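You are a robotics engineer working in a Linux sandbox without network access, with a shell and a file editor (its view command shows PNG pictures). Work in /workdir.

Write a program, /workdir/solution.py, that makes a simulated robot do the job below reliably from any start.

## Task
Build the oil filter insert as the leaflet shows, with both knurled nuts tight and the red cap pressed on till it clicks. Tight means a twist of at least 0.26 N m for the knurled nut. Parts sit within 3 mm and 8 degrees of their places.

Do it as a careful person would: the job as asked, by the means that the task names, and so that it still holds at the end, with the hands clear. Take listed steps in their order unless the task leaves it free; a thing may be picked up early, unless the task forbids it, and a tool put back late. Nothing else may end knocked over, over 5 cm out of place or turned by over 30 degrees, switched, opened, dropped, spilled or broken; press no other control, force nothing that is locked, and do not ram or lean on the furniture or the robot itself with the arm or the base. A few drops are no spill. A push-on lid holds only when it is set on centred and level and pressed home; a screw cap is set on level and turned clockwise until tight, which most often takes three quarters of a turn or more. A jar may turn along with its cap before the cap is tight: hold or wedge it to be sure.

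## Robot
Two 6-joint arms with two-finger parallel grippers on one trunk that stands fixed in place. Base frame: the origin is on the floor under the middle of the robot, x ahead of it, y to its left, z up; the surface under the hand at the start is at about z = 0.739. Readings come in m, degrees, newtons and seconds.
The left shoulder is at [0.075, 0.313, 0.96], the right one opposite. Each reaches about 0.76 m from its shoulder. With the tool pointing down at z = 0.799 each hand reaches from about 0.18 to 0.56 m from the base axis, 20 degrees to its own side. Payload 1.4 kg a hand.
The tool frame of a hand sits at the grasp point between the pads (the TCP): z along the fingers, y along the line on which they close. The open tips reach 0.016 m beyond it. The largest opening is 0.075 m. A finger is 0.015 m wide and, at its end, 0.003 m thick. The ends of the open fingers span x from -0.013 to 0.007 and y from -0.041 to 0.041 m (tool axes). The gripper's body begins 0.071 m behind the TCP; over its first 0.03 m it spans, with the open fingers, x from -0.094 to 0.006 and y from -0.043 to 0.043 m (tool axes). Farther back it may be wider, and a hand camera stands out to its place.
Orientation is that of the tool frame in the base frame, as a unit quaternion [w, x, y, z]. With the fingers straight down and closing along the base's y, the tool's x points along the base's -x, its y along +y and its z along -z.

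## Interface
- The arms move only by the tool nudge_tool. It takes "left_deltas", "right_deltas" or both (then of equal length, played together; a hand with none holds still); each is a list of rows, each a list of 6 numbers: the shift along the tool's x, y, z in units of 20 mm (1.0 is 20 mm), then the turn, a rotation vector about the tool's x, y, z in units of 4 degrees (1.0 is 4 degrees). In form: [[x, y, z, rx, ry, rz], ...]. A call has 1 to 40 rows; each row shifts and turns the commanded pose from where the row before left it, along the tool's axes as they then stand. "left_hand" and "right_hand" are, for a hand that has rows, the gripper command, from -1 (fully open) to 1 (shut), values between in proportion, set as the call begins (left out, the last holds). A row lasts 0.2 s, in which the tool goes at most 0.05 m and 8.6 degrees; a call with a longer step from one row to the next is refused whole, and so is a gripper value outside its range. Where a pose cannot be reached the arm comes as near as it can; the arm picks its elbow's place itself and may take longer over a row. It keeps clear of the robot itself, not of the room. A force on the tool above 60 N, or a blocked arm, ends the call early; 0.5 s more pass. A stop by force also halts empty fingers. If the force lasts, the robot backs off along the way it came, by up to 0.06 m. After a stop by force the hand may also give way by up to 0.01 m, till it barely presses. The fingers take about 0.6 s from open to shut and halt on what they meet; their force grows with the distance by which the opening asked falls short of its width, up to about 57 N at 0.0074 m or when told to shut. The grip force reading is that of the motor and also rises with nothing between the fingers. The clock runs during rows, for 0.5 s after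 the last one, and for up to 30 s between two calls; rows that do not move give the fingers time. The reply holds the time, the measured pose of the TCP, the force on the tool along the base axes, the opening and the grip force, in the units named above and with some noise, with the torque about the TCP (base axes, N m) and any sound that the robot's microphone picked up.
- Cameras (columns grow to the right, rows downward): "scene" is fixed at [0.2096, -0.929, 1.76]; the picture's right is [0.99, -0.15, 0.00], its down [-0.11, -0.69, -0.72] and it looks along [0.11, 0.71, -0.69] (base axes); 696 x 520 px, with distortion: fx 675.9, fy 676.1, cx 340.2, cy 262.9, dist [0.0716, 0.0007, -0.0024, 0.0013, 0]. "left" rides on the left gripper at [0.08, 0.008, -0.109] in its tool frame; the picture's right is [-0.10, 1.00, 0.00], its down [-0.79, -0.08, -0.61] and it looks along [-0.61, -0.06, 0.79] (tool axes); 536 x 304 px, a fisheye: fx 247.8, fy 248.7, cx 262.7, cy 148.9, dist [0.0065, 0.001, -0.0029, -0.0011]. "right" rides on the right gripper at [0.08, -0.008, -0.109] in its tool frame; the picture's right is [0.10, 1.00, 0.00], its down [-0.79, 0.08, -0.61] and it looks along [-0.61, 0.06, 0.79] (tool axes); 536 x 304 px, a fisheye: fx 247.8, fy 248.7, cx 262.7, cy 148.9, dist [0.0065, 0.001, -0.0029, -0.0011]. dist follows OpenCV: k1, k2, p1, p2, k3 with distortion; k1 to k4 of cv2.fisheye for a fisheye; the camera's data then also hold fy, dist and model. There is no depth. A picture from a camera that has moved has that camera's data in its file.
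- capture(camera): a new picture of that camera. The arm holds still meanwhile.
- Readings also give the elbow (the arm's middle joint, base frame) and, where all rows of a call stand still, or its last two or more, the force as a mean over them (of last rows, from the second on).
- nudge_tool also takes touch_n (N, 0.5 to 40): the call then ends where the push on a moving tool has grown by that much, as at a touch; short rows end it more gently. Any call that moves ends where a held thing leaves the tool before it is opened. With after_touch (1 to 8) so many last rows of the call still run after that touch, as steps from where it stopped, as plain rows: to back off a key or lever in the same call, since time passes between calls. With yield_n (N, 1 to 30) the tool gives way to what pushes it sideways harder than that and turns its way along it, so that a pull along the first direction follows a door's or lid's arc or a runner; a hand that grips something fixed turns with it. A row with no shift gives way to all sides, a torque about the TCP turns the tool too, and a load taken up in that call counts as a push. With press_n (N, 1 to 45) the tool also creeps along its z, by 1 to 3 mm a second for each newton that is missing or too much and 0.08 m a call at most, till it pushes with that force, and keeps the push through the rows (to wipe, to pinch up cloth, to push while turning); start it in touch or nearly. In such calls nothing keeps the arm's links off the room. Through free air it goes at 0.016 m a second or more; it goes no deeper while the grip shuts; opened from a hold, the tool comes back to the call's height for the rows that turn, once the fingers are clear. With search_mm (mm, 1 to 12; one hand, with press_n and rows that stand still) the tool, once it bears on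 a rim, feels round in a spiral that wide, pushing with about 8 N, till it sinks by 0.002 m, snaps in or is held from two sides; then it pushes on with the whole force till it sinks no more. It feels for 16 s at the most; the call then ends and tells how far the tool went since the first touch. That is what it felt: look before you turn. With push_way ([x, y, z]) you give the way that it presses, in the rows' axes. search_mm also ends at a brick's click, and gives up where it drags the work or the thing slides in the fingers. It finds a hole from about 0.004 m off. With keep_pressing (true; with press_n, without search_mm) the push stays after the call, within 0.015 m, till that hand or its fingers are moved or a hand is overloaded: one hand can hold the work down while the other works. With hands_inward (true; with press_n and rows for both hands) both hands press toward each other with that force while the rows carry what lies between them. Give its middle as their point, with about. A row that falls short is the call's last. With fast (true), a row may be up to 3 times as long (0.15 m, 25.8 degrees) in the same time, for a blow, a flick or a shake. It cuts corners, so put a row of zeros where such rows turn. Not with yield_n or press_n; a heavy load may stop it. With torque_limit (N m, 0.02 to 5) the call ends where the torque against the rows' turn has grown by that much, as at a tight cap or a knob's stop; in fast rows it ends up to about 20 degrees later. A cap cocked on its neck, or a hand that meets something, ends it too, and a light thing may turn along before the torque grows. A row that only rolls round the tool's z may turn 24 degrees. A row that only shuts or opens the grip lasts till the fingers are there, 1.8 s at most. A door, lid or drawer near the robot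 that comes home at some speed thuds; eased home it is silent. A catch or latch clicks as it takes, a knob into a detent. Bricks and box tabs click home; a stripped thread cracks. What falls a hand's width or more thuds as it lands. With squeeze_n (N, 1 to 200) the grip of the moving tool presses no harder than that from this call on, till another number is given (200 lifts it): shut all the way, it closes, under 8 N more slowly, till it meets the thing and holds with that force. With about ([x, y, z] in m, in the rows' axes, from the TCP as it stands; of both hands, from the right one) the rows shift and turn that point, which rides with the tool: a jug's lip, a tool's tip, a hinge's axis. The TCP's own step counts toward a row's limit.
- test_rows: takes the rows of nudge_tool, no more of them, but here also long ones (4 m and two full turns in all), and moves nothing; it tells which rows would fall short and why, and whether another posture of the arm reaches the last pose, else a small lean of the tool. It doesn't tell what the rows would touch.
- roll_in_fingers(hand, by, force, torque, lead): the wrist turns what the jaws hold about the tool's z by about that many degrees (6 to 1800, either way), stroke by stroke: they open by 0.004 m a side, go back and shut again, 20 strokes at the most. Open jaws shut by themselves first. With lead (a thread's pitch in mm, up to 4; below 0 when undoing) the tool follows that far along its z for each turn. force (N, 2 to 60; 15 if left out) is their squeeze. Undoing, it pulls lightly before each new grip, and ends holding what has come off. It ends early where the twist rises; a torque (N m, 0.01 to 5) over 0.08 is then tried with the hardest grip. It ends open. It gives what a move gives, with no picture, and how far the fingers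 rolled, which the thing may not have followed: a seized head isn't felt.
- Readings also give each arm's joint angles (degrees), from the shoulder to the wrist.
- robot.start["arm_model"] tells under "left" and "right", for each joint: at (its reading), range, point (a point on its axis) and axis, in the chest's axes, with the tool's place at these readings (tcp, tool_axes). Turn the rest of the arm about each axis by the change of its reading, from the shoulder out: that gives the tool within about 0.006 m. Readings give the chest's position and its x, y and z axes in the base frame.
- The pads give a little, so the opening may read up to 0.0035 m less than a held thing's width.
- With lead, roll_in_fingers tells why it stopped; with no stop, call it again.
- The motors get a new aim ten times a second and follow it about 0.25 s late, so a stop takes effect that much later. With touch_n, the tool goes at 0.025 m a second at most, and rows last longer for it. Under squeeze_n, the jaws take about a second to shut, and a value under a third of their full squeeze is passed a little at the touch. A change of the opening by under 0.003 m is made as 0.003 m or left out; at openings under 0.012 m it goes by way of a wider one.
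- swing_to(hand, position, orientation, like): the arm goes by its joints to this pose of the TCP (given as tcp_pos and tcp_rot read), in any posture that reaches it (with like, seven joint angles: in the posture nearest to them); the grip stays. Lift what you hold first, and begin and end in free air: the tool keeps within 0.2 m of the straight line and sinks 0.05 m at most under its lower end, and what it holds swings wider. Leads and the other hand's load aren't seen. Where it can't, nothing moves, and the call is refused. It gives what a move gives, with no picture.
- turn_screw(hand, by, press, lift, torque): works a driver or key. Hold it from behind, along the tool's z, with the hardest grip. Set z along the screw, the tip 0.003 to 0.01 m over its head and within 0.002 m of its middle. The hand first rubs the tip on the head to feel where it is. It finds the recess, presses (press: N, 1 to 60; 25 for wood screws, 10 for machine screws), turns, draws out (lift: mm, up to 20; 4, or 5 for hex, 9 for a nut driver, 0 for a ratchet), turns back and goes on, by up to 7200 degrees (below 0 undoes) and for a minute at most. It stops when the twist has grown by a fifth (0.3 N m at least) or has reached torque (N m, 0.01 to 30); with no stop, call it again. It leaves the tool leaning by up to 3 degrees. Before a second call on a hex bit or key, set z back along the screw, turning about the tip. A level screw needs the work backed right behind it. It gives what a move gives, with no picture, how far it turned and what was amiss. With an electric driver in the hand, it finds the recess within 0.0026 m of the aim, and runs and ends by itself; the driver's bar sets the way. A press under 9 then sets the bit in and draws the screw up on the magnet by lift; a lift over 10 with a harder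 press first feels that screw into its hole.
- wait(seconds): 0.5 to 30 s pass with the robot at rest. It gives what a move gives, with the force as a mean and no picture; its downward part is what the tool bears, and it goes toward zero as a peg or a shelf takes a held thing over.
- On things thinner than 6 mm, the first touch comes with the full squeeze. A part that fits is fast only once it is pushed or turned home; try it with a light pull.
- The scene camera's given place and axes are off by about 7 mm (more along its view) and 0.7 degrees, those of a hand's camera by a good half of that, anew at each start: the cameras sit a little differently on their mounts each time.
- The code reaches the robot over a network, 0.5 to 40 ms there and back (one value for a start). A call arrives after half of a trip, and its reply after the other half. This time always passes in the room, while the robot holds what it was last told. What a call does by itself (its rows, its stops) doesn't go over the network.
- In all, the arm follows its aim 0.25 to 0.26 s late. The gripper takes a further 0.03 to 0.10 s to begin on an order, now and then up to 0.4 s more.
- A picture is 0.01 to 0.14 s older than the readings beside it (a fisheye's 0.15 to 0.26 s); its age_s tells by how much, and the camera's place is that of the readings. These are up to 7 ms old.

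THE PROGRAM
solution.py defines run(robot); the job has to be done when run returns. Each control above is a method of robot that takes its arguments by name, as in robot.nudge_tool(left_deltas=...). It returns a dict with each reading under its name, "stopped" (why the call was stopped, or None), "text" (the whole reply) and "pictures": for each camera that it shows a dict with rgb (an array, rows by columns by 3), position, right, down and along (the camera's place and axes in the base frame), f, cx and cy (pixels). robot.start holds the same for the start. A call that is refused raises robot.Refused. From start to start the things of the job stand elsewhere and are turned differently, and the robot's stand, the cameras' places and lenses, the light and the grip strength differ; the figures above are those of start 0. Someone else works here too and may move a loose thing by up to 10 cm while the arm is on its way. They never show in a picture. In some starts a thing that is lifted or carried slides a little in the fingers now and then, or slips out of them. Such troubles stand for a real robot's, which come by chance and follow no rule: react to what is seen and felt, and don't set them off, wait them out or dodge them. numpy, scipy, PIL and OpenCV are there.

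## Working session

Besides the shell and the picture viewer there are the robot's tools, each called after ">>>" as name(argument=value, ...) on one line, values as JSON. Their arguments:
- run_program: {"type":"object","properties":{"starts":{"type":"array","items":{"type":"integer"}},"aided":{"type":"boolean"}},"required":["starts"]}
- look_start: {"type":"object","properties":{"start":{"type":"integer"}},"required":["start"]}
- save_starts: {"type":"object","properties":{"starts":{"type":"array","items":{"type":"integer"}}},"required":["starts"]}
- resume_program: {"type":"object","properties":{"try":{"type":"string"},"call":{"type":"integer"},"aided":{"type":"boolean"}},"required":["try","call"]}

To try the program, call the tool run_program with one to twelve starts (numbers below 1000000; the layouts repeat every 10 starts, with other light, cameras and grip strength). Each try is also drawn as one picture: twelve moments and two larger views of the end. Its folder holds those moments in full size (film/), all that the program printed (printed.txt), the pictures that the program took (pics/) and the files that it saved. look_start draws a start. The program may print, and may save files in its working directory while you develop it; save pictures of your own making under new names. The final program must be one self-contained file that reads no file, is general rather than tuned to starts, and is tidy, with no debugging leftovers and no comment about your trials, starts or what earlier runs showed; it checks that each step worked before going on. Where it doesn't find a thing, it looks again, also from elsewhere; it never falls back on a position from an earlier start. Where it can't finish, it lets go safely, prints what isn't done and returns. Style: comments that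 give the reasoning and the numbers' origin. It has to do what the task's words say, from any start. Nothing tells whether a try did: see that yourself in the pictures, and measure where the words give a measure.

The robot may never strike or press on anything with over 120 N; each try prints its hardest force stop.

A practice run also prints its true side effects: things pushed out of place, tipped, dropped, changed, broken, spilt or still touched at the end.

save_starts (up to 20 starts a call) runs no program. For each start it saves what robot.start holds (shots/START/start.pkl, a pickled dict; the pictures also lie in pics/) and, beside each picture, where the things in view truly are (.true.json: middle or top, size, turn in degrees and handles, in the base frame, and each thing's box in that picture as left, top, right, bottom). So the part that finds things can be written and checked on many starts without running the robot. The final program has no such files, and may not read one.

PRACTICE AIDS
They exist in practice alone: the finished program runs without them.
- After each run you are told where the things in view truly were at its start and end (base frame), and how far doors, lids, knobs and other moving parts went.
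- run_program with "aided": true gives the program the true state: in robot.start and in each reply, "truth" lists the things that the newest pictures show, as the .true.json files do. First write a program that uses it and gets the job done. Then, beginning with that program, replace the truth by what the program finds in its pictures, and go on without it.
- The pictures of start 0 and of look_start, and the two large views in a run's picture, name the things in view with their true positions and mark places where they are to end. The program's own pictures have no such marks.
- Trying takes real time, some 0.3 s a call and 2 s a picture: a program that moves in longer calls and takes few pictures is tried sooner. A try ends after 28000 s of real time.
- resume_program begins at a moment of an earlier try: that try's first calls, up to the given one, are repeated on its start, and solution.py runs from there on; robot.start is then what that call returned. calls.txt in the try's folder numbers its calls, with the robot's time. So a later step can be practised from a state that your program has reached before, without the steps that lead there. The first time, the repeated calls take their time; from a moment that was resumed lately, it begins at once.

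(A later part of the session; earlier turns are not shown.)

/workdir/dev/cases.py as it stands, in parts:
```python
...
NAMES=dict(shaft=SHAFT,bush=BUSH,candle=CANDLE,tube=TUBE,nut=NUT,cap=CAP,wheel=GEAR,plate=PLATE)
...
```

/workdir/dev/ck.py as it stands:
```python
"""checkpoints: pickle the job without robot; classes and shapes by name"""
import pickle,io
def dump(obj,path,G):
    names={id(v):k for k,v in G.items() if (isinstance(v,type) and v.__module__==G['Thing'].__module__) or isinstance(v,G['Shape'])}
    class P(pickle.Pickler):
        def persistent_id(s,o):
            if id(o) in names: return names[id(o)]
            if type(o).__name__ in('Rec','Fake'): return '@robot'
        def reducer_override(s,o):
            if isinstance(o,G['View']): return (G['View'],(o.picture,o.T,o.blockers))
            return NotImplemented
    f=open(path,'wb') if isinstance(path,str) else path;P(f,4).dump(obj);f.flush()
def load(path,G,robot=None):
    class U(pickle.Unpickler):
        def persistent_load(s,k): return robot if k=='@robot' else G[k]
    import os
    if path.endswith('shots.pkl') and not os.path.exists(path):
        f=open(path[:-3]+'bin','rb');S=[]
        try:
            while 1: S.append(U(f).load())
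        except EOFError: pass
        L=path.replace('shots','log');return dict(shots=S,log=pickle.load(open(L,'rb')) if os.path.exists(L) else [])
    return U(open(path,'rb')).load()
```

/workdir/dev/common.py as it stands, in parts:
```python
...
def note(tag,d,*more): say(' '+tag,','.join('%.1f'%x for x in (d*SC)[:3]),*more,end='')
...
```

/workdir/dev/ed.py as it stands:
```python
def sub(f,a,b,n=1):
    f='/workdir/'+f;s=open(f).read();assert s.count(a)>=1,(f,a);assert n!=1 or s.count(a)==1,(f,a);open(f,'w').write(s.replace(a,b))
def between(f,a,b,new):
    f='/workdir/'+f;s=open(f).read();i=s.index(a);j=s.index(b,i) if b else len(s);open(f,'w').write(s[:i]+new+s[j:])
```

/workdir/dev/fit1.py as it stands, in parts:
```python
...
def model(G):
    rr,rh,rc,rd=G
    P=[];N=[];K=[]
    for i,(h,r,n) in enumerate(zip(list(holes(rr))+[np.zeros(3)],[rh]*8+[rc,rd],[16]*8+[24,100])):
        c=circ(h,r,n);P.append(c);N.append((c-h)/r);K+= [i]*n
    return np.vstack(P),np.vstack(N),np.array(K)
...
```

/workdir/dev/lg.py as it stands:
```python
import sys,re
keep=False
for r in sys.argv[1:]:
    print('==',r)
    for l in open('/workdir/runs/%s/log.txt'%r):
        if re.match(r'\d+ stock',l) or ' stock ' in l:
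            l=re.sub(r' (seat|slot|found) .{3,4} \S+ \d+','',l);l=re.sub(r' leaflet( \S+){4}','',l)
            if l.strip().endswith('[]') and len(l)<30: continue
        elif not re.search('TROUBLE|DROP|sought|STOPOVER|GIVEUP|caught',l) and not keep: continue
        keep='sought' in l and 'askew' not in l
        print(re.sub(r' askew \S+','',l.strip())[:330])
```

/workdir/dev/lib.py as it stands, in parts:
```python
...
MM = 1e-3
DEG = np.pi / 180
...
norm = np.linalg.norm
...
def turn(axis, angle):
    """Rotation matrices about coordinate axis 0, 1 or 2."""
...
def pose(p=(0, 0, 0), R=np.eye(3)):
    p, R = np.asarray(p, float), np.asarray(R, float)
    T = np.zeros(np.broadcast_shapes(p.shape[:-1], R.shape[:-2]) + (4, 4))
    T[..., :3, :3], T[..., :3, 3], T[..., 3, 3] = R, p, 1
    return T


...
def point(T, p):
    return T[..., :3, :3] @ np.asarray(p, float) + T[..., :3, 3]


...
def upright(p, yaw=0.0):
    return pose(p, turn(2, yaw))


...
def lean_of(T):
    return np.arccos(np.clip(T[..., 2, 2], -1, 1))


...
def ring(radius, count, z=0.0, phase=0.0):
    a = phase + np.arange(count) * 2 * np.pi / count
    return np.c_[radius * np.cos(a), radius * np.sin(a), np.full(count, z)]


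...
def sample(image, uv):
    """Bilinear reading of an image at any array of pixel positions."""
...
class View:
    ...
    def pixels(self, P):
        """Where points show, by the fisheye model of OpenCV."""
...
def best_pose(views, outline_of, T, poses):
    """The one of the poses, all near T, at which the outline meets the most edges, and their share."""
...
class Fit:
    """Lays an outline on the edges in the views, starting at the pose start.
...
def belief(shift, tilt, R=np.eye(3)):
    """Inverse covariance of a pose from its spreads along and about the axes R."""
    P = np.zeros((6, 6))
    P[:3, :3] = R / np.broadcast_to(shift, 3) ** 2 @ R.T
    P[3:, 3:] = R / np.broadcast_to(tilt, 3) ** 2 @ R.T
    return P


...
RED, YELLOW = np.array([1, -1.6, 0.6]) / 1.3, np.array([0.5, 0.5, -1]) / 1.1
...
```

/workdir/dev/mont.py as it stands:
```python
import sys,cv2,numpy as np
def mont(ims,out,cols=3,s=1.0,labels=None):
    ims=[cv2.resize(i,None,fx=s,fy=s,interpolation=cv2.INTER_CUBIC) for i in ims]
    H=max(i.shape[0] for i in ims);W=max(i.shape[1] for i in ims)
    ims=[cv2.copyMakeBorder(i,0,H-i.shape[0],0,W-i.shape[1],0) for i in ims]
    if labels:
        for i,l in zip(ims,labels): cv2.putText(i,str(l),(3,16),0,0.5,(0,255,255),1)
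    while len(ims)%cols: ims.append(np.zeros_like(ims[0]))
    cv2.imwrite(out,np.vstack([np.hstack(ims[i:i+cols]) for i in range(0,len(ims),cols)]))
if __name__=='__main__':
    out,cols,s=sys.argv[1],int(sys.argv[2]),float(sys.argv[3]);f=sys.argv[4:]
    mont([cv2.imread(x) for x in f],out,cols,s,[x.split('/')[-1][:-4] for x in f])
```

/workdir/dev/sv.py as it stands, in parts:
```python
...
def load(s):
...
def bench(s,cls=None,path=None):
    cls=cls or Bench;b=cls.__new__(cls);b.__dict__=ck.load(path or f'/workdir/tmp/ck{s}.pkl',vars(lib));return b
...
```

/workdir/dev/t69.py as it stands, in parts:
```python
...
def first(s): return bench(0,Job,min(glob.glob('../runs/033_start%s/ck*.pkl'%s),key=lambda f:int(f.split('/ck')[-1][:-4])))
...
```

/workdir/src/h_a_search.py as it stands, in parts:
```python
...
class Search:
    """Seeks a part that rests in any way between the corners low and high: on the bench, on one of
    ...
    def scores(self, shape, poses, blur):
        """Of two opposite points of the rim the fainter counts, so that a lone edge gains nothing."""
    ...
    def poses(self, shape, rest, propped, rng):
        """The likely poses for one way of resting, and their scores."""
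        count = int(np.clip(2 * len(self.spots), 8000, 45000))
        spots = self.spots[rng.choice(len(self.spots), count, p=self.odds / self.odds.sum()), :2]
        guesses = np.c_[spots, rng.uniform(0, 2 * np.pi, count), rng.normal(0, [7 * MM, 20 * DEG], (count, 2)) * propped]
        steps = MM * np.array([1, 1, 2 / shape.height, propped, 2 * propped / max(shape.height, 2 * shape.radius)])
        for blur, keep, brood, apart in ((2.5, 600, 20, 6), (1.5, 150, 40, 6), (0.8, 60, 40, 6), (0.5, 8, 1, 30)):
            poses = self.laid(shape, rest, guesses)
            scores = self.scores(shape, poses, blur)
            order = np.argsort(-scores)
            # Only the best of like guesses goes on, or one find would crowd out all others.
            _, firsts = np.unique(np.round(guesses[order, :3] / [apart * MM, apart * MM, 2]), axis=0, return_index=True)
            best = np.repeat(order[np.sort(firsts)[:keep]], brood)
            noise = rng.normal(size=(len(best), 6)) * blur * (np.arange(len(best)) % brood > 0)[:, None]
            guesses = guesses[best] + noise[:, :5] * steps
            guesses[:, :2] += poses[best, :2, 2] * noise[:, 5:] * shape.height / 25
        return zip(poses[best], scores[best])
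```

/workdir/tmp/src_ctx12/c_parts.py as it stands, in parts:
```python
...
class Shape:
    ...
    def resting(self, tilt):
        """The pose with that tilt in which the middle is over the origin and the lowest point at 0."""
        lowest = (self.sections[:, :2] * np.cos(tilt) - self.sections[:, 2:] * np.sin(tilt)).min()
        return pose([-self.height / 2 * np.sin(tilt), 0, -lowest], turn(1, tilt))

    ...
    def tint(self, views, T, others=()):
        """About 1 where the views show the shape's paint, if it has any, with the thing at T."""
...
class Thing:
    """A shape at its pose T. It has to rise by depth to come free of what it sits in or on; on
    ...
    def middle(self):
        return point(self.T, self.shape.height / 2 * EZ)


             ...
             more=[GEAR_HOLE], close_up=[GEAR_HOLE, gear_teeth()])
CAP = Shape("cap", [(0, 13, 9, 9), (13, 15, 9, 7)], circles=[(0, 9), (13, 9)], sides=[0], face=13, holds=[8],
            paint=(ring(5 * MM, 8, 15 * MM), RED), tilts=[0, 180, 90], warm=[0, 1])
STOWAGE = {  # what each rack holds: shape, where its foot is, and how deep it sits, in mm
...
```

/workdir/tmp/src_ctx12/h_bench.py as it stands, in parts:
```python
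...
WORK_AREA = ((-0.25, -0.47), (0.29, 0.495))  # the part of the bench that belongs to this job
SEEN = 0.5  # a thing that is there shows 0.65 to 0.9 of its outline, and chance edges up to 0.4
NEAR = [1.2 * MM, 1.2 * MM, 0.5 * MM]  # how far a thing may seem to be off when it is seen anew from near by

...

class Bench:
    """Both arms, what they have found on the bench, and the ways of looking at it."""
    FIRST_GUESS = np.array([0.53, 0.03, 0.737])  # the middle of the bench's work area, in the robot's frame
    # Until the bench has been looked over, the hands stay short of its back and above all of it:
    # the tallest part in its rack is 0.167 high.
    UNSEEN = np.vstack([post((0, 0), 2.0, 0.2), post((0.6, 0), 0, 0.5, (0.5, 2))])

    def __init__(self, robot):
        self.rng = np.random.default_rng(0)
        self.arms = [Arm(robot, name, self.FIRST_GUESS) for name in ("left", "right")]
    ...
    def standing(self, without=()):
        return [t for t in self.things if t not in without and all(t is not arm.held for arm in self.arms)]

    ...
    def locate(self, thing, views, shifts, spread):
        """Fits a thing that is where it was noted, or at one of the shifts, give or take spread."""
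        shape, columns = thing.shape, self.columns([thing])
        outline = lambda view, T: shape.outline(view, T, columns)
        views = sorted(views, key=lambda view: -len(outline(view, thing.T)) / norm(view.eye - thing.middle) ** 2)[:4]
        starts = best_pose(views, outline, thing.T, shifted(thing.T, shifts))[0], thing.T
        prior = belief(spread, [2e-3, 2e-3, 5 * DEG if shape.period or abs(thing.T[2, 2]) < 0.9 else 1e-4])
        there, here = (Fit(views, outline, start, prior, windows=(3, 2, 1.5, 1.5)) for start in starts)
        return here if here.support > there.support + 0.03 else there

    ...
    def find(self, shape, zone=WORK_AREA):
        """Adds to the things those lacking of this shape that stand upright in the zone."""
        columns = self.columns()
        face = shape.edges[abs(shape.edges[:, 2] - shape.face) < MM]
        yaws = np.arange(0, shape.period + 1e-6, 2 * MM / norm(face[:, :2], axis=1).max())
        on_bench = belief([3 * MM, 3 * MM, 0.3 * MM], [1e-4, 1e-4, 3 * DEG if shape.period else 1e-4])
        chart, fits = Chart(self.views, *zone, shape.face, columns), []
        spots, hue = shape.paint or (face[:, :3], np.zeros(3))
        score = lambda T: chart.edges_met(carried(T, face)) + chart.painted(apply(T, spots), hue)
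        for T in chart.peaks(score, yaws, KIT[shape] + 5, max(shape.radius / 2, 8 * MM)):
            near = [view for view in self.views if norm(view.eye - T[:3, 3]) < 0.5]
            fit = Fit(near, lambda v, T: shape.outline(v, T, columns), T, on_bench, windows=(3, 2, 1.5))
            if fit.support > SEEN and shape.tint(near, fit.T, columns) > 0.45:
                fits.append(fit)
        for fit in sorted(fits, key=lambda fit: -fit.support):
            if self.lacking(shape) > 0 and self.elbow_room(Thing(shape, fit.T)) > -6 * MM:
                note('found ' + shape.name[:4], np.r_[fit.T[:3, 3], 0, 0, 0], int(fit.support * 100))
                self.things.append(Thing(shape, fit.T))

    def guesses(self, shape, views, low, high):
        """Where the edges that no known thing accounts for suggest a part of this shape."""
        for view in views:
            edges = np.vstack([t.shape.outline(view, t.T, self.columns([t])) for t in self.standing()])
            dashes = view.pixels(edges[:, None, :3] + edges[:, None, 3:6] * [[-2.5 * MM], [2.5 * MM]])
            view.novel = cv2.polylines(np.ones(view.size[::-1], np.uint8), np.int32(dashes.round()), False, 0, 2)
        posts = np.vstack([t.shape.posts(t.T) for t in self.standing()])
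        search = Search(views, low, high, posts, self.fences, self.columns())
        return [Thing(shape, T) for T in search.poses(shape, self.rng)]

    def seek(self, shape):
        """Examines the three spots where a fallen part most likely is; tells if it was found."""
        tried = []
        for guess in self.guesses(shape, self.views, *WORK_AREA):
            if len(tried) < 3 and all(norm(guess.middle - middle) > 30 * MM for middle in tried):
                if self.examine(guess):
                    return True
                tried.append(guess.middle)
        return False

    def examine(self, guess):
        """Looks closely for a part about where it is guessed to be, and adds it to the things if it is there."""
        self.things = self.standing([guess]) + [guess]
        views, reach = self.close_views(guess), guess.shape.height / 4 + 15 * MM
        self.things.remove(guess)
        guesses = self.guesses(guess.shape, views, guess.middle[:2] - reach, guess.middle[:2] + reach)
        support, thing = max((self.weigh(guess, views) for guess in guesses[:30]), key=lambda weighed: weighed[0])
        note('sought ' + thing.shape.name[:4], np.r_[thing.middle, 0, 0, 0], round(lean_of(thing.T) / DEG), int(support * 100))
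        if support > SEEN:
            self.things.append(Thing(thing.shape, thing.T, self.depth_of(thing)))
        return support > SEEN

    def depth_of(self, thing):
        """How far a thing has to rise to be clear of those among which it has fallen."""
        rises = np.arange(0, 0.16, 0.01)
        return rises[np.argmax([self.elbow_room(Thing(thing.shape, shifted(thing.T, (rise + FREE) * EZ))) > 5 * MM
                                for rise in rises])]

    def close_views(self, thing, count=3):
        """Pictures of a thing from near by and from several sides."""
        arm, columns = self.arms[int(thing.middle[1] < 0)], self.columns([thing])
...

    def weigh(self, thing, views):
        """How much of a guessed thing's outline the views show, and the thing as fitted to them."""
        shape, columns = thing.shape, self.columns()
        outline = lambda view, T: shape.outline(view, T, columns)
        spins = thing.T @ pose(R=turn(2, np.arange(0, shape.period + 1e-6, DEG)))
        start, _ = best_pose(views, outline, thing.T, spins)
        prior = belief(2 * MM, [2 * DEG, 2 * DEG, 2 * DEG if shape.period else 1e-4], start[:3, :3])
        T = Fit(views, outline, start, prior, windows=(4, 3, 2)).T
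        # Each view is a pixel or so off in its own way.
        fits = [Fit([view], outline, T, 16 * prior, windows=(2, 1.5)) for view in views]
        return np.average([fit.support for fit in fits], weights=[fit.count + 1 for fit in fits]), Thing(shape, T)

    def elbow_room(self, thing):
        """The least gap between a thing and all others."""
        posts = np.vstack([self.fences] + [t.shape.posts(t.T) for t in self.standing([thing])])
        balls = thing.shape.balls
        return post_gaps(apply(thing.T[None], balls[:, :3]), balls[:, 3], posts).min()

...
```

```bash
cd /workdir/dev; cat > t86.py <<'E'
from sv import *
ims=[];L=[]
for run in ('056_start52','056_start54','056_start59'):
    d=ck.load('../runs/%s/shots.pkl'%run,vars(lib));C=[]
    for s in d['shots']:
        for t in s['truth'] or []:
            if t['name']=='retaining cap' and (t.get('tilt') or 0)>60:
                rgb=s['view'].picture['rgb'].astype(float);red=cv2.GaussianBlur((np.log((rgb/255)**2.2+.012)@RED>.7).astype(np.float32),(0,0),6)
                y,x=np.unravel_index(red.argmax(),red.shape);C.append((red.max(),s['n'],x,y,s['view'].picture['rgb']))
    for m,n,x,y,rgb in sorted(C,key=lambda c:-c[0])[:16]:
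        A=np.array([[3,0,60-x*3],[0,3,60-y*3]],float);ims.append(cv2.warpAffine(rgb[...,::-1].copy(),A,(120,120),flags=cv2.INTER_CUBIC));L.append(n)
mont(ims,'../tmp/m.png',12,labels=L)
E
python3 t86.py; python3 lg.py 056_start52 056_start54 056_start59 2>&1 | tail -5;  cd ..; for s in 52 54 59; do grep -n " cap" runs/056_start$s/log.txt | cut -c1-700; echo; done
```

```text
668 cap r 40/8  seen 0.3,0.7,0.2 92 at 0.0,1.1,-0.1 grip -0.5,0.1,0.3 72  DROP 680 [-111.   -3.  114.] TROUBLE 682 the cap slipped out of the fingers
sought cap -111.7,-3.2,5.9 179 96741 cap l 150/8 STOPOVER seen 0.2,-0.9,0.4 94 at 0.9,-1.5,1.4 grip 0.1,-0.1,-0.7 92  grip -0.2,-0.1,0.4 96  hover -0.3,-0.2,2.3 end 0.1,0.5,-0.6 sought cap -181.3,144.3,8.5 89 77
775 cap l 60/8  seen 0.1,-0.3,0.3 74 at 0.1,-0.0,-0.6 grip 1.2,-0.2,-0.3 93  grip -0.0,-0.0,-0.1 75  hover -0.1,0.0,11.7 end 0.5,-0.0,1.4 22 -1.9,0.5,-2.1  TROUBLE 800 the cap slipped out of the fingers
TROUBLE 803 the left arm fell short
sought cap 155.6,-39.5,8.6 85 81 GIVEUP 861 no hand can bring a cap to its place
1:109 stock 34 leaflet 0.0,0.0,0.0 25.000000000000004 25.999999999999996 436.99999999999994 found cand -44.5,-197.2,-0.3 76 found cand -81.7,196.5,-0.6 73 found shaf -39.6,357.1,0.6 75 slot cand -0.6,0.1,0.8 84 slot cand -0.8,0.3,0.6 85 slot cand -0.3,0.3,0.1 86 slot cand -0.4,-0.1,1.2 86 slot cand 0.0,-0.5,0.4 84 slot cand -0.2,-0.3,0.3 81 slot cand -0.8,-0.4,1.4 84 slot cand -0.7,-0.4,0.8 84 slot shaf -0.1,-0.1,-0.0 77 slot tube -0.3,-0.3,0.8 86 slot tube -0.5,-0.2,0.5 84 found top  -44.2,-346.2,0.4 88 found gear -174.5,-139.6,-0.0 81 found bush -127.5,385.1,0.2 81 found nut -39.6,-107.4,-0.0 82 found nut -199.7,-0.1,-0.1 82 found cap 24.2,150.5,0.4 91 lacking []
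4:202 stock 16 seat shaf 1.0,-0.5,-11.9 21 seat bush 0.2,-0.5,-0.5 90 found cand -81.9,196.4,0.1 78 found cand -44.2,-197.1,-0.5 78 found shaf -39.5,357.3,0.6 83 slot cand -0.3,-0.2,0.4 86 slot cand -0.4,-0.3,0.4 86 slot cand -0.5,-0.2,0.5 83 slot cand -0.6,-0.2,0.4 83 slot cand -0.9,-0.0,1.4 84 slot cand -0.8,0.2,0.7 86 slot cand -0.9,-0.1,1.3 86 slot cand -0.8,0.1,0.6 85 slot shaf -0.6,4.2,1.2 21 slot tube 0.3,0.4,-0.4 85 slot tube 0.2,-0.0,-0.1 84 found top  -44.1,-345.9,0.3 90 found gear -174.0,-139.6,-0.2 90 found nut -199.9,-0.0,-0.3 85 found nut -39.7,-107.5,-0.1 83 found cap 24.1,150.5,0.3 91 lacking ['shaft']
5: sought shaf 80.2,-567.9,9.2 94 48 sought shaf -85.9,-15.2,16.4 94 37 sought shaf 83.1,-505.5,7.6 90 46281 stock 32 seat shaf 0.1,0.5,-12.4 18 seat bush 0.1,-0.5,-0.4 90 found cand -82.4,196.6,0.1 77 found cand -44.2,-197.2,-0.6 77 found shaf -39.5,357.4,0.6 84 slot cand 0.5,-0.5,0.2 86 slot cand 0.1,-0.3,0.4 86 slot cand 0.1,-0.4,0.2 86 slot cand -0.1,-0.4,-0.1 84 slot cand -0.9,0.1,1.1 86 slot cand -1.0,0.1,1.0 88 slot cand -1.0,0.2,1.2 85 slot cand -0.9,0.2,0.8 86 slot shaf 2.3,2.9,-2.3 17 slot tube 0.3,0.5,-0.6 85 slot tube 0.2,-0.0,-0.1 85 found top  -44.0,-345.9,0.0 90 found gear -174.1,-139.6,-0.2 88 found nut -39.6,-107.5,-0.1 84 found nut -199.8,0.0,-0.2 80 found cap 95.6,141.4,0.
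6: sought cap 95.5,142.0,5.3 179 83 sought shaf 23.6,152.2,9.8 92 58300 shaft l 115/70 STOPOVER seen 0.2,0.7,-0.4 58 at -1.3,-0.2,1.9 grip 0.0,-1.2,-0.7 70 B grip -0.0,0.0,0.0 72 B grip 0.3,0.0,-0.5 73  hover 0.2,0.7,3.1 end 0.8,-0.2,1.6 askew 0.29 askew 0.23 askew 0.08 sought shaf -172.1,343.0,9.8 92 60
12:508 stock 16 seat cand 2.0,-0.1,0.2 24 seat cand 0.1,0.8,4.6 28 seat cand 3.3,-0.5,-0.7 30 seat cand 0.5,2.1,1.6 26 seat cand -3.2,0.3,1.3 33 seat cand 0.8,-0.4,-0.1 77 seat cand -0.5,-0.2,-0.3 80 seat cand 0.3,0.0,0.0 80 seat shaf 1.4,-0.6,-1.0 75 found cand -82.6,196.9,-0.3 82 found cand -44.3,-196.9,-0.6 81 found shaf -35.2,351.8,0.4 82 slot cand 1.4,-1.8,1.3 19 slot cand 0.2,-0.7,0.5 82 slot cand -0.1,0.0,0.6 88 slot cand -0.6,-0.3,0.7 84 slot cand -0.7,-0.0,1.1 87 slot cand 1.8,1.2,0.3 21 slot cand -0.3,-3.1,-0.8 23 slot cand 1.4,-1.5,0.0 19 slot tube 0.2,0.9,0.6 83 slot tube -0.2,0.4,0.0 84 found top  -44.1,-345.6,-0.0 87 found gear -174.1,-139.5,-0.0 89 found nut -39.6,-107.5,-0.1 
13: sought cap 95.6,141.7,5.2 179 87 sought cand 1.7,-277.6,27.4 102 79528 candl r 45/98  seen 0.4,0.2,0.2 88 at 0.3,-0.4,-0.0 grip 0.4,0.5,-0.6 84 B grip -0.1,0.1,0.1 82  hover 1.4,-0.1,17.7 end 0.6,0.5,0.1 askew 0.09 seen 0.1,0.3,0.0 84
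20:774 stock 16 seat top  0.7,0.1,0.9 38 seat tube 0.6,-0.2,-0.4 85 seat tube -0.5,-0.9,-0.3 82 seat cand -0.5,0.2,0.6 79 seat cand -0.1,0.3,0.6 79 seat cand 0.3,0.0,-0.1 84 seat cand -0.8,-0.5,1.0 80 seat cand 0.7,0.3,-0.2 76 seat cand 0.4,-0.2,-0.0 79 seat cand -1.2,-0.2,0.3 82 seat cand 0.2,0.1,0.2 78 seat shaf 0.9,-0.4,-0.3 77 found cand -44.5,-196.8,-0.7 98 found cand -83.0,196.7,-0.3 94 found shaf -36.4,351.6,0.2 98 found top  -43.8,-345.8,-1.0 91 found gear -174.0,-139.9,-0.6 83 found nut -39.6,-107.4,-0.2 87 found nut -200.2,-0.3,-0.1 80 found cap 95.5,141.4,0.5 82 lacking []
21: sought cap 95.7,141.8,5.3 179 92785 top p r 45/15  seen -0.0,0.4,0.7 89 at 0.9,-0.6,-0.5 grip -0.4,0.3,-0.2 88  grip -0.0,-0.1,0.1 87  hover 0.6,-1.3,37.4 end 0.6,0.5,1.0 askew 0.11 seen -0.7,0.5,0.0 83
23:865 stock 16 seat nut -0.2,-0.5,-1.7 29 seat nut 0.4,-0.6,-5.4 28 seat top  -0.0,-0.2,0.5 81 found cand -44.3,-196.8,-0.9 96 found cand -83.5,196.6,-0.3 93 found shaf -36.6,351.2,-0.0 98 found gear -174.2,-139.6,-0.4 87 found nut -39.6,-107.5,-0.4 86 found nut -159.7,-81.0,-0.1 85 found cap 95.6,140.9,-0.1 82 lacking []
24: sought nut -159.4,-80.1,7.3 0 83 sought cap 95.5,141.8,5.4 178 93884 nut l 25/9  seen 0.8,-1.4,-0.0 72 at 0.2,0.0,-0.1 grip 0.1,-0.7,-0.9 74  grip 0.1,-0.0,-0.1 79  hover -0.7,0.1,8.4 end 0.1,-0.2,1.7 askew 0.10 seen 1.1,-0.0,0.8 79
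29:1002 stock 16 seat gear 2.0,-0.2,-10.9 28 seat nut -0.9,0.1,2.0 81 seat nut -0.7,-0.1,2.1 81 seat top  0.3,0.0,-0.2 74 found cand -44.3,-197.3,-1.2 97 found cand -83.2,196.1,-0.5 94 found shaf -36.6,351.0,0.3 98 found gear -172.8,-138.3,-0.5 77 found cap 95.5,141.2,0.5 85 lacking []
30: sought cap 95.6,141.6,5.3 179 891012 gear l 35/8  seen -0.0,-0.5,0.3 97 at -0.2,0.5,-0.7 grip -0.6,-0.6,0.0 95  grip 0.0,-0.0,0.0 95  grip 0.1,0.1,-0.2 88  square 0.7,0.1,0.8 -8 73 grip 0.0,0.0,-0.0 86  square -0.1,0.9,0.2 3 72 grip -0.0,-0.0,-0.0 88  square -0.1,-0.6,-0.2 -5 67 hover -0.3,-1.3,17.2 end 2.6,-0.8,-0.3 askew 0.26 seen 0.7,-0.4,-0.8 87
31:1053 cap l -130/8 STOPOVER seen -0.1,0.9,-0.0 97 at 0.8,0.2,0.5 grip -2.0,0.4,-1.5 61  grip 0.9,-1.0,2.8 72  hover 0.1,-0.9,2.5 end 0.5,0.1,1.1 askew 0.30 sought cap -180.6,347.7,8.7 90 76
32:1086 cap l 60/8  seen 0.4,0.4,0.2 85 at 2.0,0.2,0.7 grip 0.4,-0.6,-0.9 87  grip 0.1,-0.0,-0.1 76  hover -0.8,-1.3,11.1 end 1.2,-0.2,-0.6 askew 0.20 22 1.2,0.4,-1.7  TROUBLE 1111 the left arm was stopped in row 13 (left hand): the arm was blocked; the commanded pose is now the measured one
33: seen -1.2,-2.6,0.2 291164 stock 16 seat cap 1.1,0.3,-0.3 38 seat gear -0.5,-1.2,0.1 81 seat nut -0.6,-0.6,2.2 86 seat nut 0.8,-0.7,1.0 86 found cand -44.2,-197.1,-0.8 98 found cand -82.7,196.5,-0.5 97 found shaf -36.5,352.1,0.7 97 lacking ['cap']
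34: sought cap 58.6,2.7,153.2 2 921174 cap l 60/8  seen -0.1,-0.4,-0.1 85 at 0.1,-0.2,0.9 grip 0.3,-0.8,-0.6 87  grip -0.3,0.1,0.3 83  hover -0.2,0.4,12.0 end 0.5,-0.0,0.2 askew 0.10 22 -0.3,0.5,-1.9  TROUBLE 1199 the left arm was stopped in row 13 (left hand): the arm was blocked; the commanded pose is now the measured one
36:1253 stock 16 seat cap -0.2,-0.3,-0.3 89 seat nut -0.2,-0.0,1.7 86 seat nut 0.0,0.1,1.8 84 found cand -44.2,-196.6,-1.0 97 found cand -83.0,197.0,-0.5 91 found shaf -36.7,351.7,0.6 97 lacking []

1:109 stock 34 leaflet 0.0,0.0,0.0 26.499999999999993 23.5 392.0 found cand -148.2,199.6,-0.5 78 found cand 16.4,-186.1,-0.5 75 found shaf -74.2,371.0,0.5 72 slot cand 0.2,-0.3,1.1 85 slot cand 0.0,-0.8,1.0 83 slot cand 0.1,-0.5,0.8 84 slot cand -0.2,-0.4,0.9 87 slot cand -1.2,0.1,1.2 82 slot cand -0.8,0.1,1.0 83 slot cand -1.1,0.2,0.9 83 slot cand -0.9,0.1,0.9 83 slot shaf -0.0,-0.8,-0.2 67 slot tube -0.1,-0.3,0.8 65 slot tube 0.3,0.5,-0.5 81 found top  -13.1,-352.0,0.8 85 found gear -165.7,-102.2,0.0 85 found bush 75.5,128.3,-0.2 81 found nut -210.4,84.1,-0.2 87 found nut -148.8,-356.4,0.6 83 found cap -152.4,8.1,0.3 81 lacking []
3:162 stock 16 seat bush 0.6,0.6,-4.6 31 found cand -148.4,198.9,-0.1 81 found cand 16.5,-186.2,-0.9 77 found shaf -74.1,371.1,0.2 85 slot cand 0.4,0.1,0.3 83 slot cand 0.1,0.4,0.5 87 slot cand 0.4,0.3,0.1 86 slot cand 0.1,0.3,0.7 86 slot cand -0.8,0.3,0.9 86 slot cand -0.9,0.3,0.9 82 slot cand -1.1,0.2,1.1 81 slot cand -0.8,0.4,0.7 84 slot shaf -0.0,0.1,-0.2 76 slot tube -0.1,-0.1,0.6 87 slot tube -0.1,0.4,0.5 85 found top  -12.5,-352.1,-0.4 92 found gear -165.6,-102.2,-0.2 92 found bush 71.7,187.2,-0.8 80 found nut -210.4,84.1,0.1 91 found nut -148.4,-356.8,-0.3 85 found cap -152.4,8.3,0.1 79 lacking []
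14:478 stock 16 seat cand 1.1,-2.4,0.6 33 seat cand -0.2,-0.5,0.3 84 seat cand -0.4,-0.0,0.3 84 seat cand 0.3,0.7,0.2 85 seat cand 0.1,0.4,0.2 79 seat cand 0.2,0.2,0.3 84 seat cand 0.1,0.4,0.1 84 seat cand -0.2,-0.4,0.5 82 seat shaf -0.8,-0.7,-0.5 77 found cand 16.1,-186.2,-1.0 99 found cand -148.2,198.8,-0.6 98 found shaf -74.0,370.8,0.8 91 slot cand 0.2,-1.0,-1.7 17 slot cand -0.4,2.7,-0.1 23 slot cand -0.2,2.0,-1.1 21 slot cand -0.3,2.5,1.0 22 slot cand 1.2,2.7,-0.6 20 slot cand 1.1,-0.4,-2.9 19 slot cand 0.3,-2.6,0.4 22 slot cand 1.9,1.8,0.4 23 slot tube -0.0,0.0,0.4 86 slot tube -0.4,-0.1,1.0 86 found top  -12.6,-352.0,0.1 90 found gear -165.5,-102.0,-0.3 93 found nut -210.1,84.3,-0.1 8
16:551 stock 16 seat cand 3.3,0.7,-1.6 26 seat cand -0.3,-0.2,-0.0 79 seat cand -0.5,0.1,0.1 83 seat cand 0.5,0.5,-0.1 87 seat cand 0.1,0.4,0.3 81 seat cand 0.7,0.1,-0.2 81 seat cand 0.4,0.4,-0.0 81 seat cand 0.2,-0.4,0.1 83 seat shaf -0.8,-0.8,-0.6 75 found cand 16.1,-186.4,-1.0 98 found cand -148.5,199.1,-0.8 98 found shaf -74.1,371.0,-0.1 89 slot cand 2.1,-0.9,-0.3 20 slot cand 0.3,0.7,-2.8 20 slot cand 1.9,-1.2,-0.2 19 slot cand 0.8,1.8,1.3 22 slot cand -2.6,-1.0,-0.4 21 slot cand -1.7,2.7,0.2 21 slot cand 1.3,0.3,-1.2 17 slot cand -1.8,0.7,1.0 24 slot tube 0.4,-0.0,-0.2 85 slot tube -0.0,0.2,0.3 83 found top  -12.8,-352.1,0.2 89 found gear -165.6,-102.1,-0.0 92 found nut -210.4,84.2,-0.
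18:628 stock 16 seat cand 2.4,0.6,-0.3 30 seat cand -0.0,-0.3,-0.1 83 seat cand -0.4,-0.1,0.2 85 seat cand 0.1,0.7,0.1 86 seat cand 0.2,0.3,0.3 73 seat cand 0.3,0.4,0.0 82 seat cand 0.6,0.4,0.1 84 seat cand 0.3,-0.4,-0.2 80 seat shaf -0.7,-0.7,-0.8 80 found cand 16.2,-186.3,-1.0 98 found cand -148.7,198.9,-0.5 98 found shaf -74.2,370.6,0.0 89 slot cand 1.5,-0.9,0.6 19 slot cand 0.2,-1.5,-0.9 23 slot cand 1.5,-0.7,1.0 23 slot cand 2.2,-0.0,-0.2 22 slot cand 0.5,-2.1,0.2 23 slot cand -1.1,1.6,1.6 23 slot cand -1.2,1.9,0.7 19 slot cand -1.1,1.3,1.9 22 slot tube -0.0,-0.0,0.3 89 slot tube -0.3,0.2,0.6 81 found top  -12.4,-352.2,-0.2 90 found gear -165.4,-102.0,-0.4 92 found nut -210.3,84.4,-0.1 
21:701 stock 16 seat tube 1.1,1.4,49.7 32 seat tube -3.1,2.3,8.9 28 seat cand -0.0,-0.4,-0.1 81 seat cand -0.5,-0.2,0.3 85 seat cand 0.0,0.1,0.3 88 seat cand 0.5,0.4,-0.4 79 seat cand 0.5,-0.4,-0.2 83 seat cand -0.3,0.0,0.4 83 seat cand 0.5,-0.2,-0.4 80 seat shaf -0.6,-0.6,-1.2 78 found cand 15.7,-186.2,-1.4 98 found cand -148.8,198.9,-0.5 96 found shaf -74.3,370.6,-0.4 89 slot tube 0.2,-0.1,0.5 88 slot tube 0.0,0.5,0.4 85 found top  -12.7,-352.0,-0.8 91 found gear -166.0,-102.2,-0.3 85 found nut -148.8,-356.6,-0.2 88 found nut -210.4,84.2,0.1 87 found cap -152.6,8.1,0.2 80 lacking []
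24:813 stock 16 seat top  -0.7,1.2,-10.7 28 seat tube -0.2,-0.3,-0.5 85 seat tube 0.6,-0.1,0.3 85 seat cand -0.3,-0.4,0.1 76 seat cand -0.3,0.2,0.0 86 seat cand 0.1,0.4,0.4 84 seat cand 0.3,0.4,0.2 83 seat cand 0.2,0.1,0.3 86 seat cand 0.3,0.3,0.1 86 seat cand -0.2,-0.6,0.4 81 seat shaf -0.4,-0.8,-1.0 77 found cand -148.5,199.0,-0.6 98 found cand 15.9,-186.1,-0.8 97 found shaf -74.7,370.3,0.6 98 found top  -12.8,-351.9,0.2 91 found gear -165.7,-101.8,-0.2 88 found nut -148.5,-356.4,0.2 87 found nut -210.2,84.2,0.0 87 found cap -152.4,8.3,0.3 84 lacking []
31:958 stock 16 seat gear 1.3,0.1,-9.0 24 seat nut -0.5,-0.2,2.0 83 seat nut -0.3,-0.0,2.2 78 seat top  -0.4,0.4,0.6 84 found cand 16.1,-186.4,-1.4 98 found cand -148.4,199.3,-0.3 98 found shaf -74.5,370.5,0.4 98 found gear -152.7,-98.9,-0.2 87 found cap -152.3,8.2,0.4 83 lacking []
33:995 cap l 25/8  seen 0.6,-0.1,0.1 93 at 1.9,0.0,0.1 grip -0.1,-0.2,0.3 93  DROP 1008 [-15.  -5. 216.] TROUBLE 1010 the cap slipped out of the fingers
34:1059 stock 16 seat cap 1.7,-2.9,-8.5 44 seat gear 0.4,0.1,0.9 63 seat nut -0.4,-0.3,1.7 85 seat nut 0.4,0.2,1.4 86 found cand -148.5,199.4,-0.7 98 found cand 15.9,-186.3,-0.9 98 found shaf -74.5,370.6,-0.3 98 lacking ['cap']
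35: sought cap 39.1,-455.9,8.1 90 46 sought cap -6.8,-16.2,182.4 3 44 sought cap -10.6,-450.9,8.4 92 301136 stock 32 seat cap 1.6,-1.2,1.9 33 seat gear 0.9,0.0,0.3 66 seat nut -0.6,-0.2,1.9 86 seat nut 0.0,0.1,1.7 87 found cand -148.5,199.3,-0.8 98 found cand 16.1,-186.4,-1.0 97 found shaf -74.5,370.6,-0.1 98 lacking ['cap']
36: sought cap 47.6,-459.0,7.5 93 43 sought cap -15.6,-9.4,185.3 178 551154 cap l 115/8 STOPOVER seen 4.5,1.9,-0.1 93 at -0.8,1.3,-0.5 grip -1.0,-0.2,1.3 83  grip -0.6,-0.2,0.8 86  hover 0.5,-1.0,3.9 end -0.7,0.2,-0.1 askew 0.12 sought cap -181.1,-127.7,8.7 90 70
37:1188 cap r 60/8  seen -0.3,-0.1,0.2 89 at -0.7,-0.4,-0.4 grip 0.1,0.4,-0.7 88  grip 0.3,0.4,-0.5 73  hover 0.2,-0.2,9.8 end 0.6,0.3,0.1 askew 0.68 22 1.0,-0.9,-1.8  TROUBLE 1213 the right arm was stopped in row 13 (right hand): the arm was blocked; the commanded pose is now the measured one
39:1268 stock 16 seat cap -0.3,0.3,0.1 92 seat nut -0.7,0.1,2.0 87 seat nut -0.1,0.0,2.0 83 found cand -148.4,199.1,-0.3 98 found cand 15.9,-186.1,-1.1 97 found shaf -74.1,370.4,0.2 98 lacking []

1:109 stock 34 leaflet 0.0,0.0,0.0 24.000000000000004 26.499999999999993 455.99999999999994 found cand -9.7,204.1,-0.3 79 found cand -160.0,-146.8,0.1 75 found shaf 1.8,391.8,0.2 90 slot cand -0.3,-0.2,0.5 85 slot cand -0.3,-0.2,0.5 87 slot cand -0.7,0.0,0.9 83 slot cand -0.6,-0.2,0.5 85 slot cand 0.7,-0.2,0.6 87 slot cand 0.2,0.2,-0.0 83 slot cand -0.1,0.3,0.5 84 slot cand 0.2,0.2,0.4 87 slot shaf -0.0,0.1,-0.2 73 slot tube -0.2,0.2,0.6 82 slot tube -0.1,0.2,0.8 87 found top  60.4,-306.5,-0.2 92 found gear -87.5,-325.9,-0.1 80 found bush -138.0,329.4,0.1 83 found nut -68.8,115.3,-0.1 86 found nut -124.5,249.1,-0.0 84 found cap -116.6,-8.8,0.4 85 lacking []
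3:171 stock 16 seat bush 1.6,-0.2,-6.9 33 found cand -159.7,-146.5,0.1 78 found cand -9.7,203.8,-0.2 78 found shaf 1.6,392.3,0.3 87 slot cand -0.2,0.1,0.4 87 slot cand 0.4,0.0,-0.1 88 slot cand -0.1,-0.1,0.2 87 slot cand 0.3,-0.0,0.0 87 slot cand -0.6,0.0,0.6 85 slot cand -0.6,0.3,0.8 86 slot cand -0.5,0.1,0.7 86 slot cand -0.5,0.2,0.7 85 slot shaf -0.0,0.2,-0.0 76 slot tube -0.0,-0.0,0.7 86 slot tube 0.2,0.6,-0.1 83 found top  60.4,-305.9,-0.2 93 found gear -87.8,-325.2,0.5 79 found bush -132.7,326.2,0.1 82 found nut -68.8,115.3,-0.2 90 found nut -124.7,249.4,0.1 85 found cap -116.5,-8.8,0.2 85 lacking []
16:559 stock 16 seat top  0.0,-0.1,-7.7 32 seat tube -0.5,-0.3,0.2 83 seat tube -0.2,-0.4,0.2 88 seat cand -0.3,0.6,0.4 81 seat cand -0.9,-0.0,0.4 81 seat cand -0.1,-0.5,0.2 80 seat cand 0.1,0.3,0.4 81 seat cand 0.1,0.8,0.2 81 seat cand -0.6,1.1,0.4 79 seat cand -0.4,0.1,-0.1 84 seat cand -1.4,0.8,1.1 82 seat shaf -0.1,-1.1,-0.8 73 found cand -9.6,203.5,-0.5 98 found cand -159.3,-146.7,-0.3 94 found shaf -1.5,390.1,0.6 97 found top  61.0,-305.8,-1.2 93 found gear -88.2,-325.3,0.3 84 found nut -124.7,249.2,0.1 87 found nut -69.2,115.4,0.1 87 found cap -116.8,-9.0,0.1 86 lacking []
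23:668 cap r 40/8  seen 0.3,0.7,0.2 92 at 0.0,1.1,-0.1 grip -0.5,0.1,0.3 72  DROP 680 [-111.   -3.  114.] TROUBLE 682 the cap slipped out of the fingers
24:732 stock 16 seat cap 1.1,1.6,-0.9 38 seat gear -0.2,-1.5,0.1 75 seat nut -0.1,0.3,1.5 85 seat nut -0.7,0.3,2.0 85 found cand -9.4,203.7,-0.5 98 found cand -159.2,-147.0,-0.3 97 found shaf -1.1,390.3,0.4 97 found cap -111.8,-4.3,0.2 87 lacking []
25: sought cap -111.7,-3.2,5.9 179 96741 cap l 150/8 STOPOVER seen 0.2,-0.9,0.4 94 at 0.9,-1.5,1.4 grip 0.1,-0.1,-0.7 92  grip -0.2,-0.1,0.4 96  hover -0.3,-0.2,2.3 end 0.1,0.5,-0.6 askew 0.14 sought cap -181.3,144.3,8.5 89 77
26:775 cap l 60/8  seen 0.1,-0.3,0.3 74 at 0.1,-0.0,-0.6 grip 1.2,-0.2,-0.3 93  grip -0.0,-0.0,-0.1 75  hover -0.1,0.0,11.7 end 0.5,-0.0,1.4 askew 0.03 22 -1.9,0.5,-2.1  TROUBLE 800 the cap slipped out of the fingers
28:852 stock 16 seat cap 1.5,-0.1,1.1 43 seat gear 0.3,-0.1,1.4 55 seat nut -0.2,0.1,1.8 87 seat nut -0.5,0.2,2.0 85 found cand -9.7,203.6,-0.4 98 found cand -159.4,-146.3,0.1 91 found shaf -1.1,390.2,0.4 97 found cap 155.1,-39.6,1.1 58 lacking []
29: sought cap 155.6,-39.5,8.6 85 81 GIVEUP 861 no hand can bring a cap to its place
```

View /workdir/tmp/m.png

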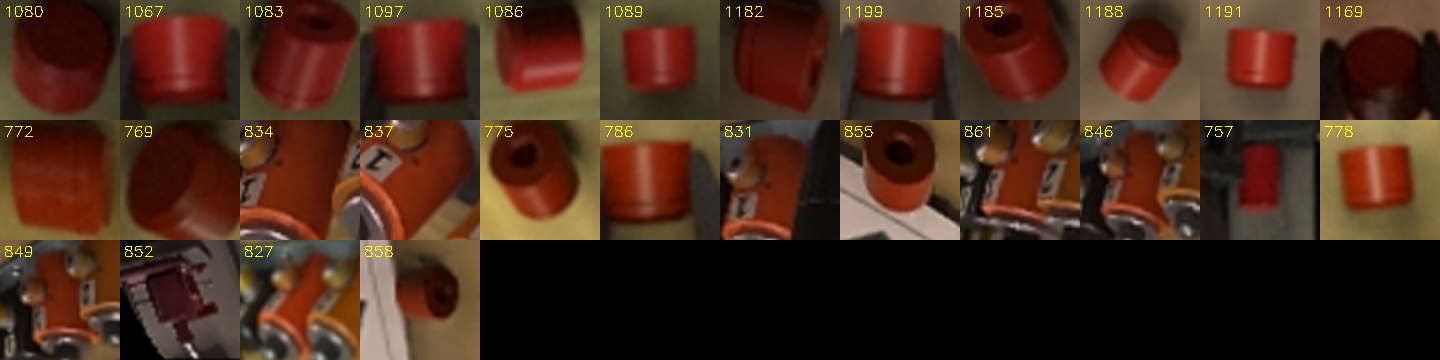

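```bash
cd /workdir/dev; cat > e1.py <<'E'
from ed import *
sub('src/c_parts.py','''circles=[(0, 9), (13, 9)], sides=[0], face=13, holds=[8],
            paint=(ring(5 * MM, 8, 15 * MM), RED), tilts''','''circles=[(0, 9), (13, 9)], bores=[(0, 3)], sides=[0],
            face=13, holds=[8], paint=(ring(9 * MM, 8, 7 * MM), RED), tilts''')
sub('src/h_a_search.py','''"""The likely poses for one way of resting, and their scores."""''','''"""The likeliest poses for one way of resting."""''')
sub('src/h_a_search.py','''            scores = self.scores(shape, poses, blur)
            order = np.argsort(-scores)
''','''            order = np.argsort(-self.scores(shape, poses, blur))
''')
sub('src/h_a_search.py','return zip(poses[best], scores[best])','return poses[best]')
sub('src/h_a_search.py','(0.5, 8, 1, 30)','(0.5, 10, 1, 20)')
between('src/h_bench.py','    def guesses(self','    def depth_of(','''    def guesses(self, shape, views, low, high):
        """Where the edges that no known thing accounts for suggest a part of this shape: pairs of
        a support and a thing, the likeliest first."""
        for view in views:
            edges = np.vstack([t.shape.outline(view, t.T, self.columns([t])) for t in self.standing()])
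            dashes = view.pixels(edges[:, None, :3] + edges[:, None, 3:6] * [[-2.5 * MM], [2.5 * MM]])
            view.novel = cv2.polylines(np.ones(view.size[::-1], np.uint8), np.int32(dashes.round()), False, 0, 2)
        posts = np.vstack([t.shape.posts(t.T) for t in self.standing()])
        search = Search(views, low, high, posts, self.fences, self.columns())
        weighed = [self.weigh(Thing(shape, T), views, propped) for rest in shape.rests for propped in (0, 1)
                   for T in search.poses(shape, rest, propped, self.rng)]
        return [guess[1:] for guess in sorted(weighed, key=lambda guess: -guess[0])]

    def weigh(self, guess, views, propped):
        """Fits a guess to the views. Returns how far it stands out from chance, its support and the thing."""
        shape, columns = guess.shape, self.columns()

        def outline(view, T):
            edges = shape.outline(view, T, columns)
            return edges[sample(view.novel, view.pixels(edges[:, :3])) > 0]

        views = clearest(views, outline, guess)
        start, _ = best_pose(views, outline, guess.T, guess.T @ pose(R=turn(2, np.arange(0, shape.period + 1e-6, DEG))))
        prior = belief(2 * MM, [(2 + 6 * propped) * DEG] * 2 + [2 * DEG if shape.period else 1e-4], start[:3, :3])
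        T = Fit(views, outline, start, prior, windows=(4, 3, 2)).T
        # Each view is a pixel or so off in its own way.
        fits = [Fit([view], outline, T, 16 * prior, windows=(2, 1.5)) for view in views]
        count = sum(fit.count for fit in fits) + 5
        support = sum(fit.support * fit.count for fit in fits) / count * (shape.tint(views, T, columns) > TINTED)
        # Chance edges support a third of an outline, and more where a prop leaves the pose freer.
        return (support - 0.33 - 0.1 * propped) * np.sqrt(count), support, Thing(shape, T)

    def seek(self, shape):
        """Examines the three spots where a fallen part most likely is; tells if it was found."""
        tried = []
        for _, guess in self.guesses(shape, self.views, *WORK_AREA):
            if len(tried) < 3 and all(norm(guess.middle - middle) > 30 * MM for middle in tried):
                if self.examine(guess):
                    return True
                tried.append(guess.middle)
        return False

    def examine(self, guess):
        """Looks closely for a part about where it is guessed to be, and adds it to the things if it is there."""
        self.things = self.standing([guess]) + [guess]
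        views, reach = self.close_views(guess), guess.shape.height / 4 + 15 * MM
        self.things.remove(guess)
        support, thing = self.guesses(guess.shape, views, guess.middle[:2] - reach, guess.middle[:2] + reach)[0]
        note('sought ' + thing.shape.name[:4], np.r_[thing.middle, 0, 0, 0], round(lean_of(thing.T) / DEG), int(support * 100), '')
        if support > SEEN:
            self.things.append(Thing(thing.shape, thing.T, self.depth_of(thing)))
        return support > SEEN

''')
between('src/h_bench.py','    def weigh(self, thing, views):','    def elbow_room(','')
sub('src/h_bench.py','''        views = sorted(views, key=lambda view: -len(outline(view, thing.T)) / norm(view.eye - thing.middle) ** 2)[:4]
''','''        views = clearest(views, outline, thing)
''')
sub('src/h_bench.py','''class Bench:
''','''def clearest(views, outline_of, thing):
    """The four views that show the most of a thing from the nearest."""
    return sorted(views, key=lambda view: -len(outline_of(view, thing.T)) / norm(view.eye - thing.middle) ** 2)[:4]


class Bench:
''')
sub('src/h_bench.py','columns) > 0.45:','columns) > TINTED:')
sub('src/h_bench.py','NEAR = [','TINTED = 0.45  # about halfway from grey to the hue of a part that has one\nNEAR = [')
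E
python3 e1.py; ./build.sh main_a.py; cat > t87.py <<'E'
"""replay the close examinations of runs"""
from cases import *
import sys,glob
for run in sys.argv[1:]:
    d=ck.load('../runs/%s/shots.pkl'%run,vars(lib));S=d['shots']
    b=bench(0,Job,sorted(glob.glob('../runs/%s/ck*.pkl'%run))[-1])
    F=[a.foot for a in b.arms];A,B=(a.model.stand[:3,3] for a in b.arms)
    W=upright((A+B)/2,np.arctan2(*(A-B)[[1,0]])-np.pi/2)@pose(-(F[0]+F[1])/2)
    for a in b.arms: a.held=None
    for i in range(1,len(S)-3):
        same=[S[j]['things'][-1][0] is S[i]['things'][-1][0] and np.allclose(S[j]['things'][-1][1],S[i]['things'][-1][1]) for j in range(i-1,i+4)]
        if same!=[False,True,True,True,False] or any(S[j]['k'] is not None for j in range(i,i+3)) or S[i+2]['n']-S[i]['n']>8: continue
        g=Thing(*S[i]['things'][-1]);b.things=[Thing(*t) for t in S[i]['things'][:-1]];V=[]
        for s in S[i:i+3]: s['view'].T=s['T0'];V.append(s['view'])
        r=g.shape.height/4+15*MM;t0=time.time()
        sup,t=b.guesses(g.shape,V,g.middle[:2]-r,g.middle[:2]+r)[0]
        tr=[(norm(point(W,x['centre'])-t.middle),x.get('tilt') or 0) for s in S[i:i+3] for x in s['truth'] or [] if NAMES.get(x['name'].split()[-1]) is g.shape]+[(9,0)]
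        print(run[-2:],S[i]['n'],g.shape.name[:5],'%.0f %.0f | true d%.0f %.0f'%(sup*100,lean_of(t.T)/DEG,min(tr)[0]*1e3,min(tr)[1]),end=';  ',flush=True)
    print('%.0fs'%(time.time()-t0))
E
python3 t87.py 056_start5{0,2,3,4} > ../tmp/a.txt & python3 t87.py 056_start5{5,6,7,8,9} > ../tmp/b.txt; wait; cat ../tmp/a.txt ../tmp/b.txt
```

```text
2206 solution.py
ATTR? fit any 1703
50 283 candl 86 0 | true d11 0;  50 630 top p 0 83 | true d1568 10;  50 640 top p 0 3 | true d17 10;  50 650 top p 19 0 | true d378 10;  50 708 top p 36 3 | true d7 10;  50 718 top p 0 85 | true d1755 10;  1s
52 205 shaft 35 2 | true d606 0;  52 215 shaft 57 0 | true d9 0;  52 225 shaft 29 2 | true d625 92;  52 285 cap 80 1 | true d12 0;  52 294 shaft 57 93 | true d12 92;  52 331 shaft 50 92 | true d13 92;  52 512 cap 84 0 | true d13 0;  52 522 candl 72 78 | true d15 102;  52 778 cap 89 1 | true d13 0;  52 868 nut 82 0 | true d120 0;  52 878 cap 90 1 | true d13 0;  52 1006 cap 86 1 | true d13 0;  52 1080 cap 70 90 | true d11 90;  52 1168 cap 87 2 | true d12 0;  3s
53 176 bush 59 76 | true d9 76;  53 276 shaft 31 2 | true d144 0;  53 285 shaft 35 92 | true d225 92;  53 295 shaft 41 93 | true d248 92;  53 356 shaft 75 92 | true d12 92;  53 512 candl 86 0 | true d13 0;  53 877 nut 77 1 | true d347 0;  53 1006 gear 31 34 | true d356 138;  53 1016 gear 14 2 | true d480 138;  53 1025 gear 29 38 | true d412 138;  53 1084 nut 26 176 | true d549 0;  53 1095 nut 33 84 | true d433 0;  53 1104 nut 34 164 | true d167 0;  53 1114 gear 14 3 | true d469 138;  53 1123 gear 16 1 | true d382 138;  53 1133 gear 17 3 | true d451 138;  53 1192 nut 37 4 | true d379 0;  53 1202 nut 26 89 | true d183 0;  53 1211 nut 36 88 | true d148 0;  53 1221 gear 46 35 | true d359 138;  53 1231 gear 16 3 | true d508 138;  53 1241 gear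 12 1 | true d454 138;  53 1301 nut 39 85 | true d387 0;  53 1311 nut 34 179 | true d170 0;  53 1320 nut 32 90 | true d162 0;  53 1330 gear 20 3 | true d376 138;  53 1339 gear 18 2 | true d499 138;  53 1348 gear 18 2 | true d420 138;  53 1407 gear 17 2 | true d363 138;  53 1417 gear 17 1 | true d417 138;  53 1426 gear 15 1 | true d479 138;  53 1485 gear 16 1 | true d378 138;  53 1494 gear 17 47 | true d433 138;  1s
54 166 bush 77 0 | true d6 0;  54 482 candl 38 2 | true d23 0;  54 491 candl 36 90 | true d77 0;  54 554 candl 40 99 | true d83 0;  54 564 candl 33 81 | true d51 0;  54 632 candl 39 88 | true d81 0;  54 641 candl 44 1 | true d29 0;  54 1062 cap 0 2 | true d470 0;  54 1071 cap 89 1 | true d6 0;  54 1080 cap 0 5 | true d483 0;  54 1139 cap 0 1 | true d466 0;  54 1148 cap 88 3 | true d6 0;  54 1182 cap 65 92 | true d7 90;  3s
55 177 bush 69 67 | true d18 68;  55 394 candl 72 90 | true d21 90;  55 797 nut 76 1 | true d234 0;  55 996 cap 88 1 | true d14 0;  3s
56 177 bush 79 69 | true d5 68;  56 186 bush 28 89 | true d207 68;  56 245 bush 82 67 | true d6 68;  56 254 bush 32 95 | true d222 68;  4s
57 176 bush 72 90 | true d3 90;  4s
58 177 bush 84 2 | true d4 0;  58 611 top p 0 0 | true d35 0;  58 670 bush 60 161 | true d14 25;  58 679 bush 29 68 | true d434 25;  58 689 bush 41 89 | true d117 25;  58 699 shaft 30 2 | true d547 29;  58 758 bush 31 67 | true d457 25;  58 767 bush 26 4 | true d447 25;  58 778 bush 38 64 | true d82 25;  58 788 shaft 32 93 | true d514 29;  58 798 shaft 58 1 | true d85 29;  3s
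59 175 bush 83 1 | true d6 0;  59 735 cap 93 1 | true d4 0;  59 769 cap 73 89 | true d4 90;  3s
```

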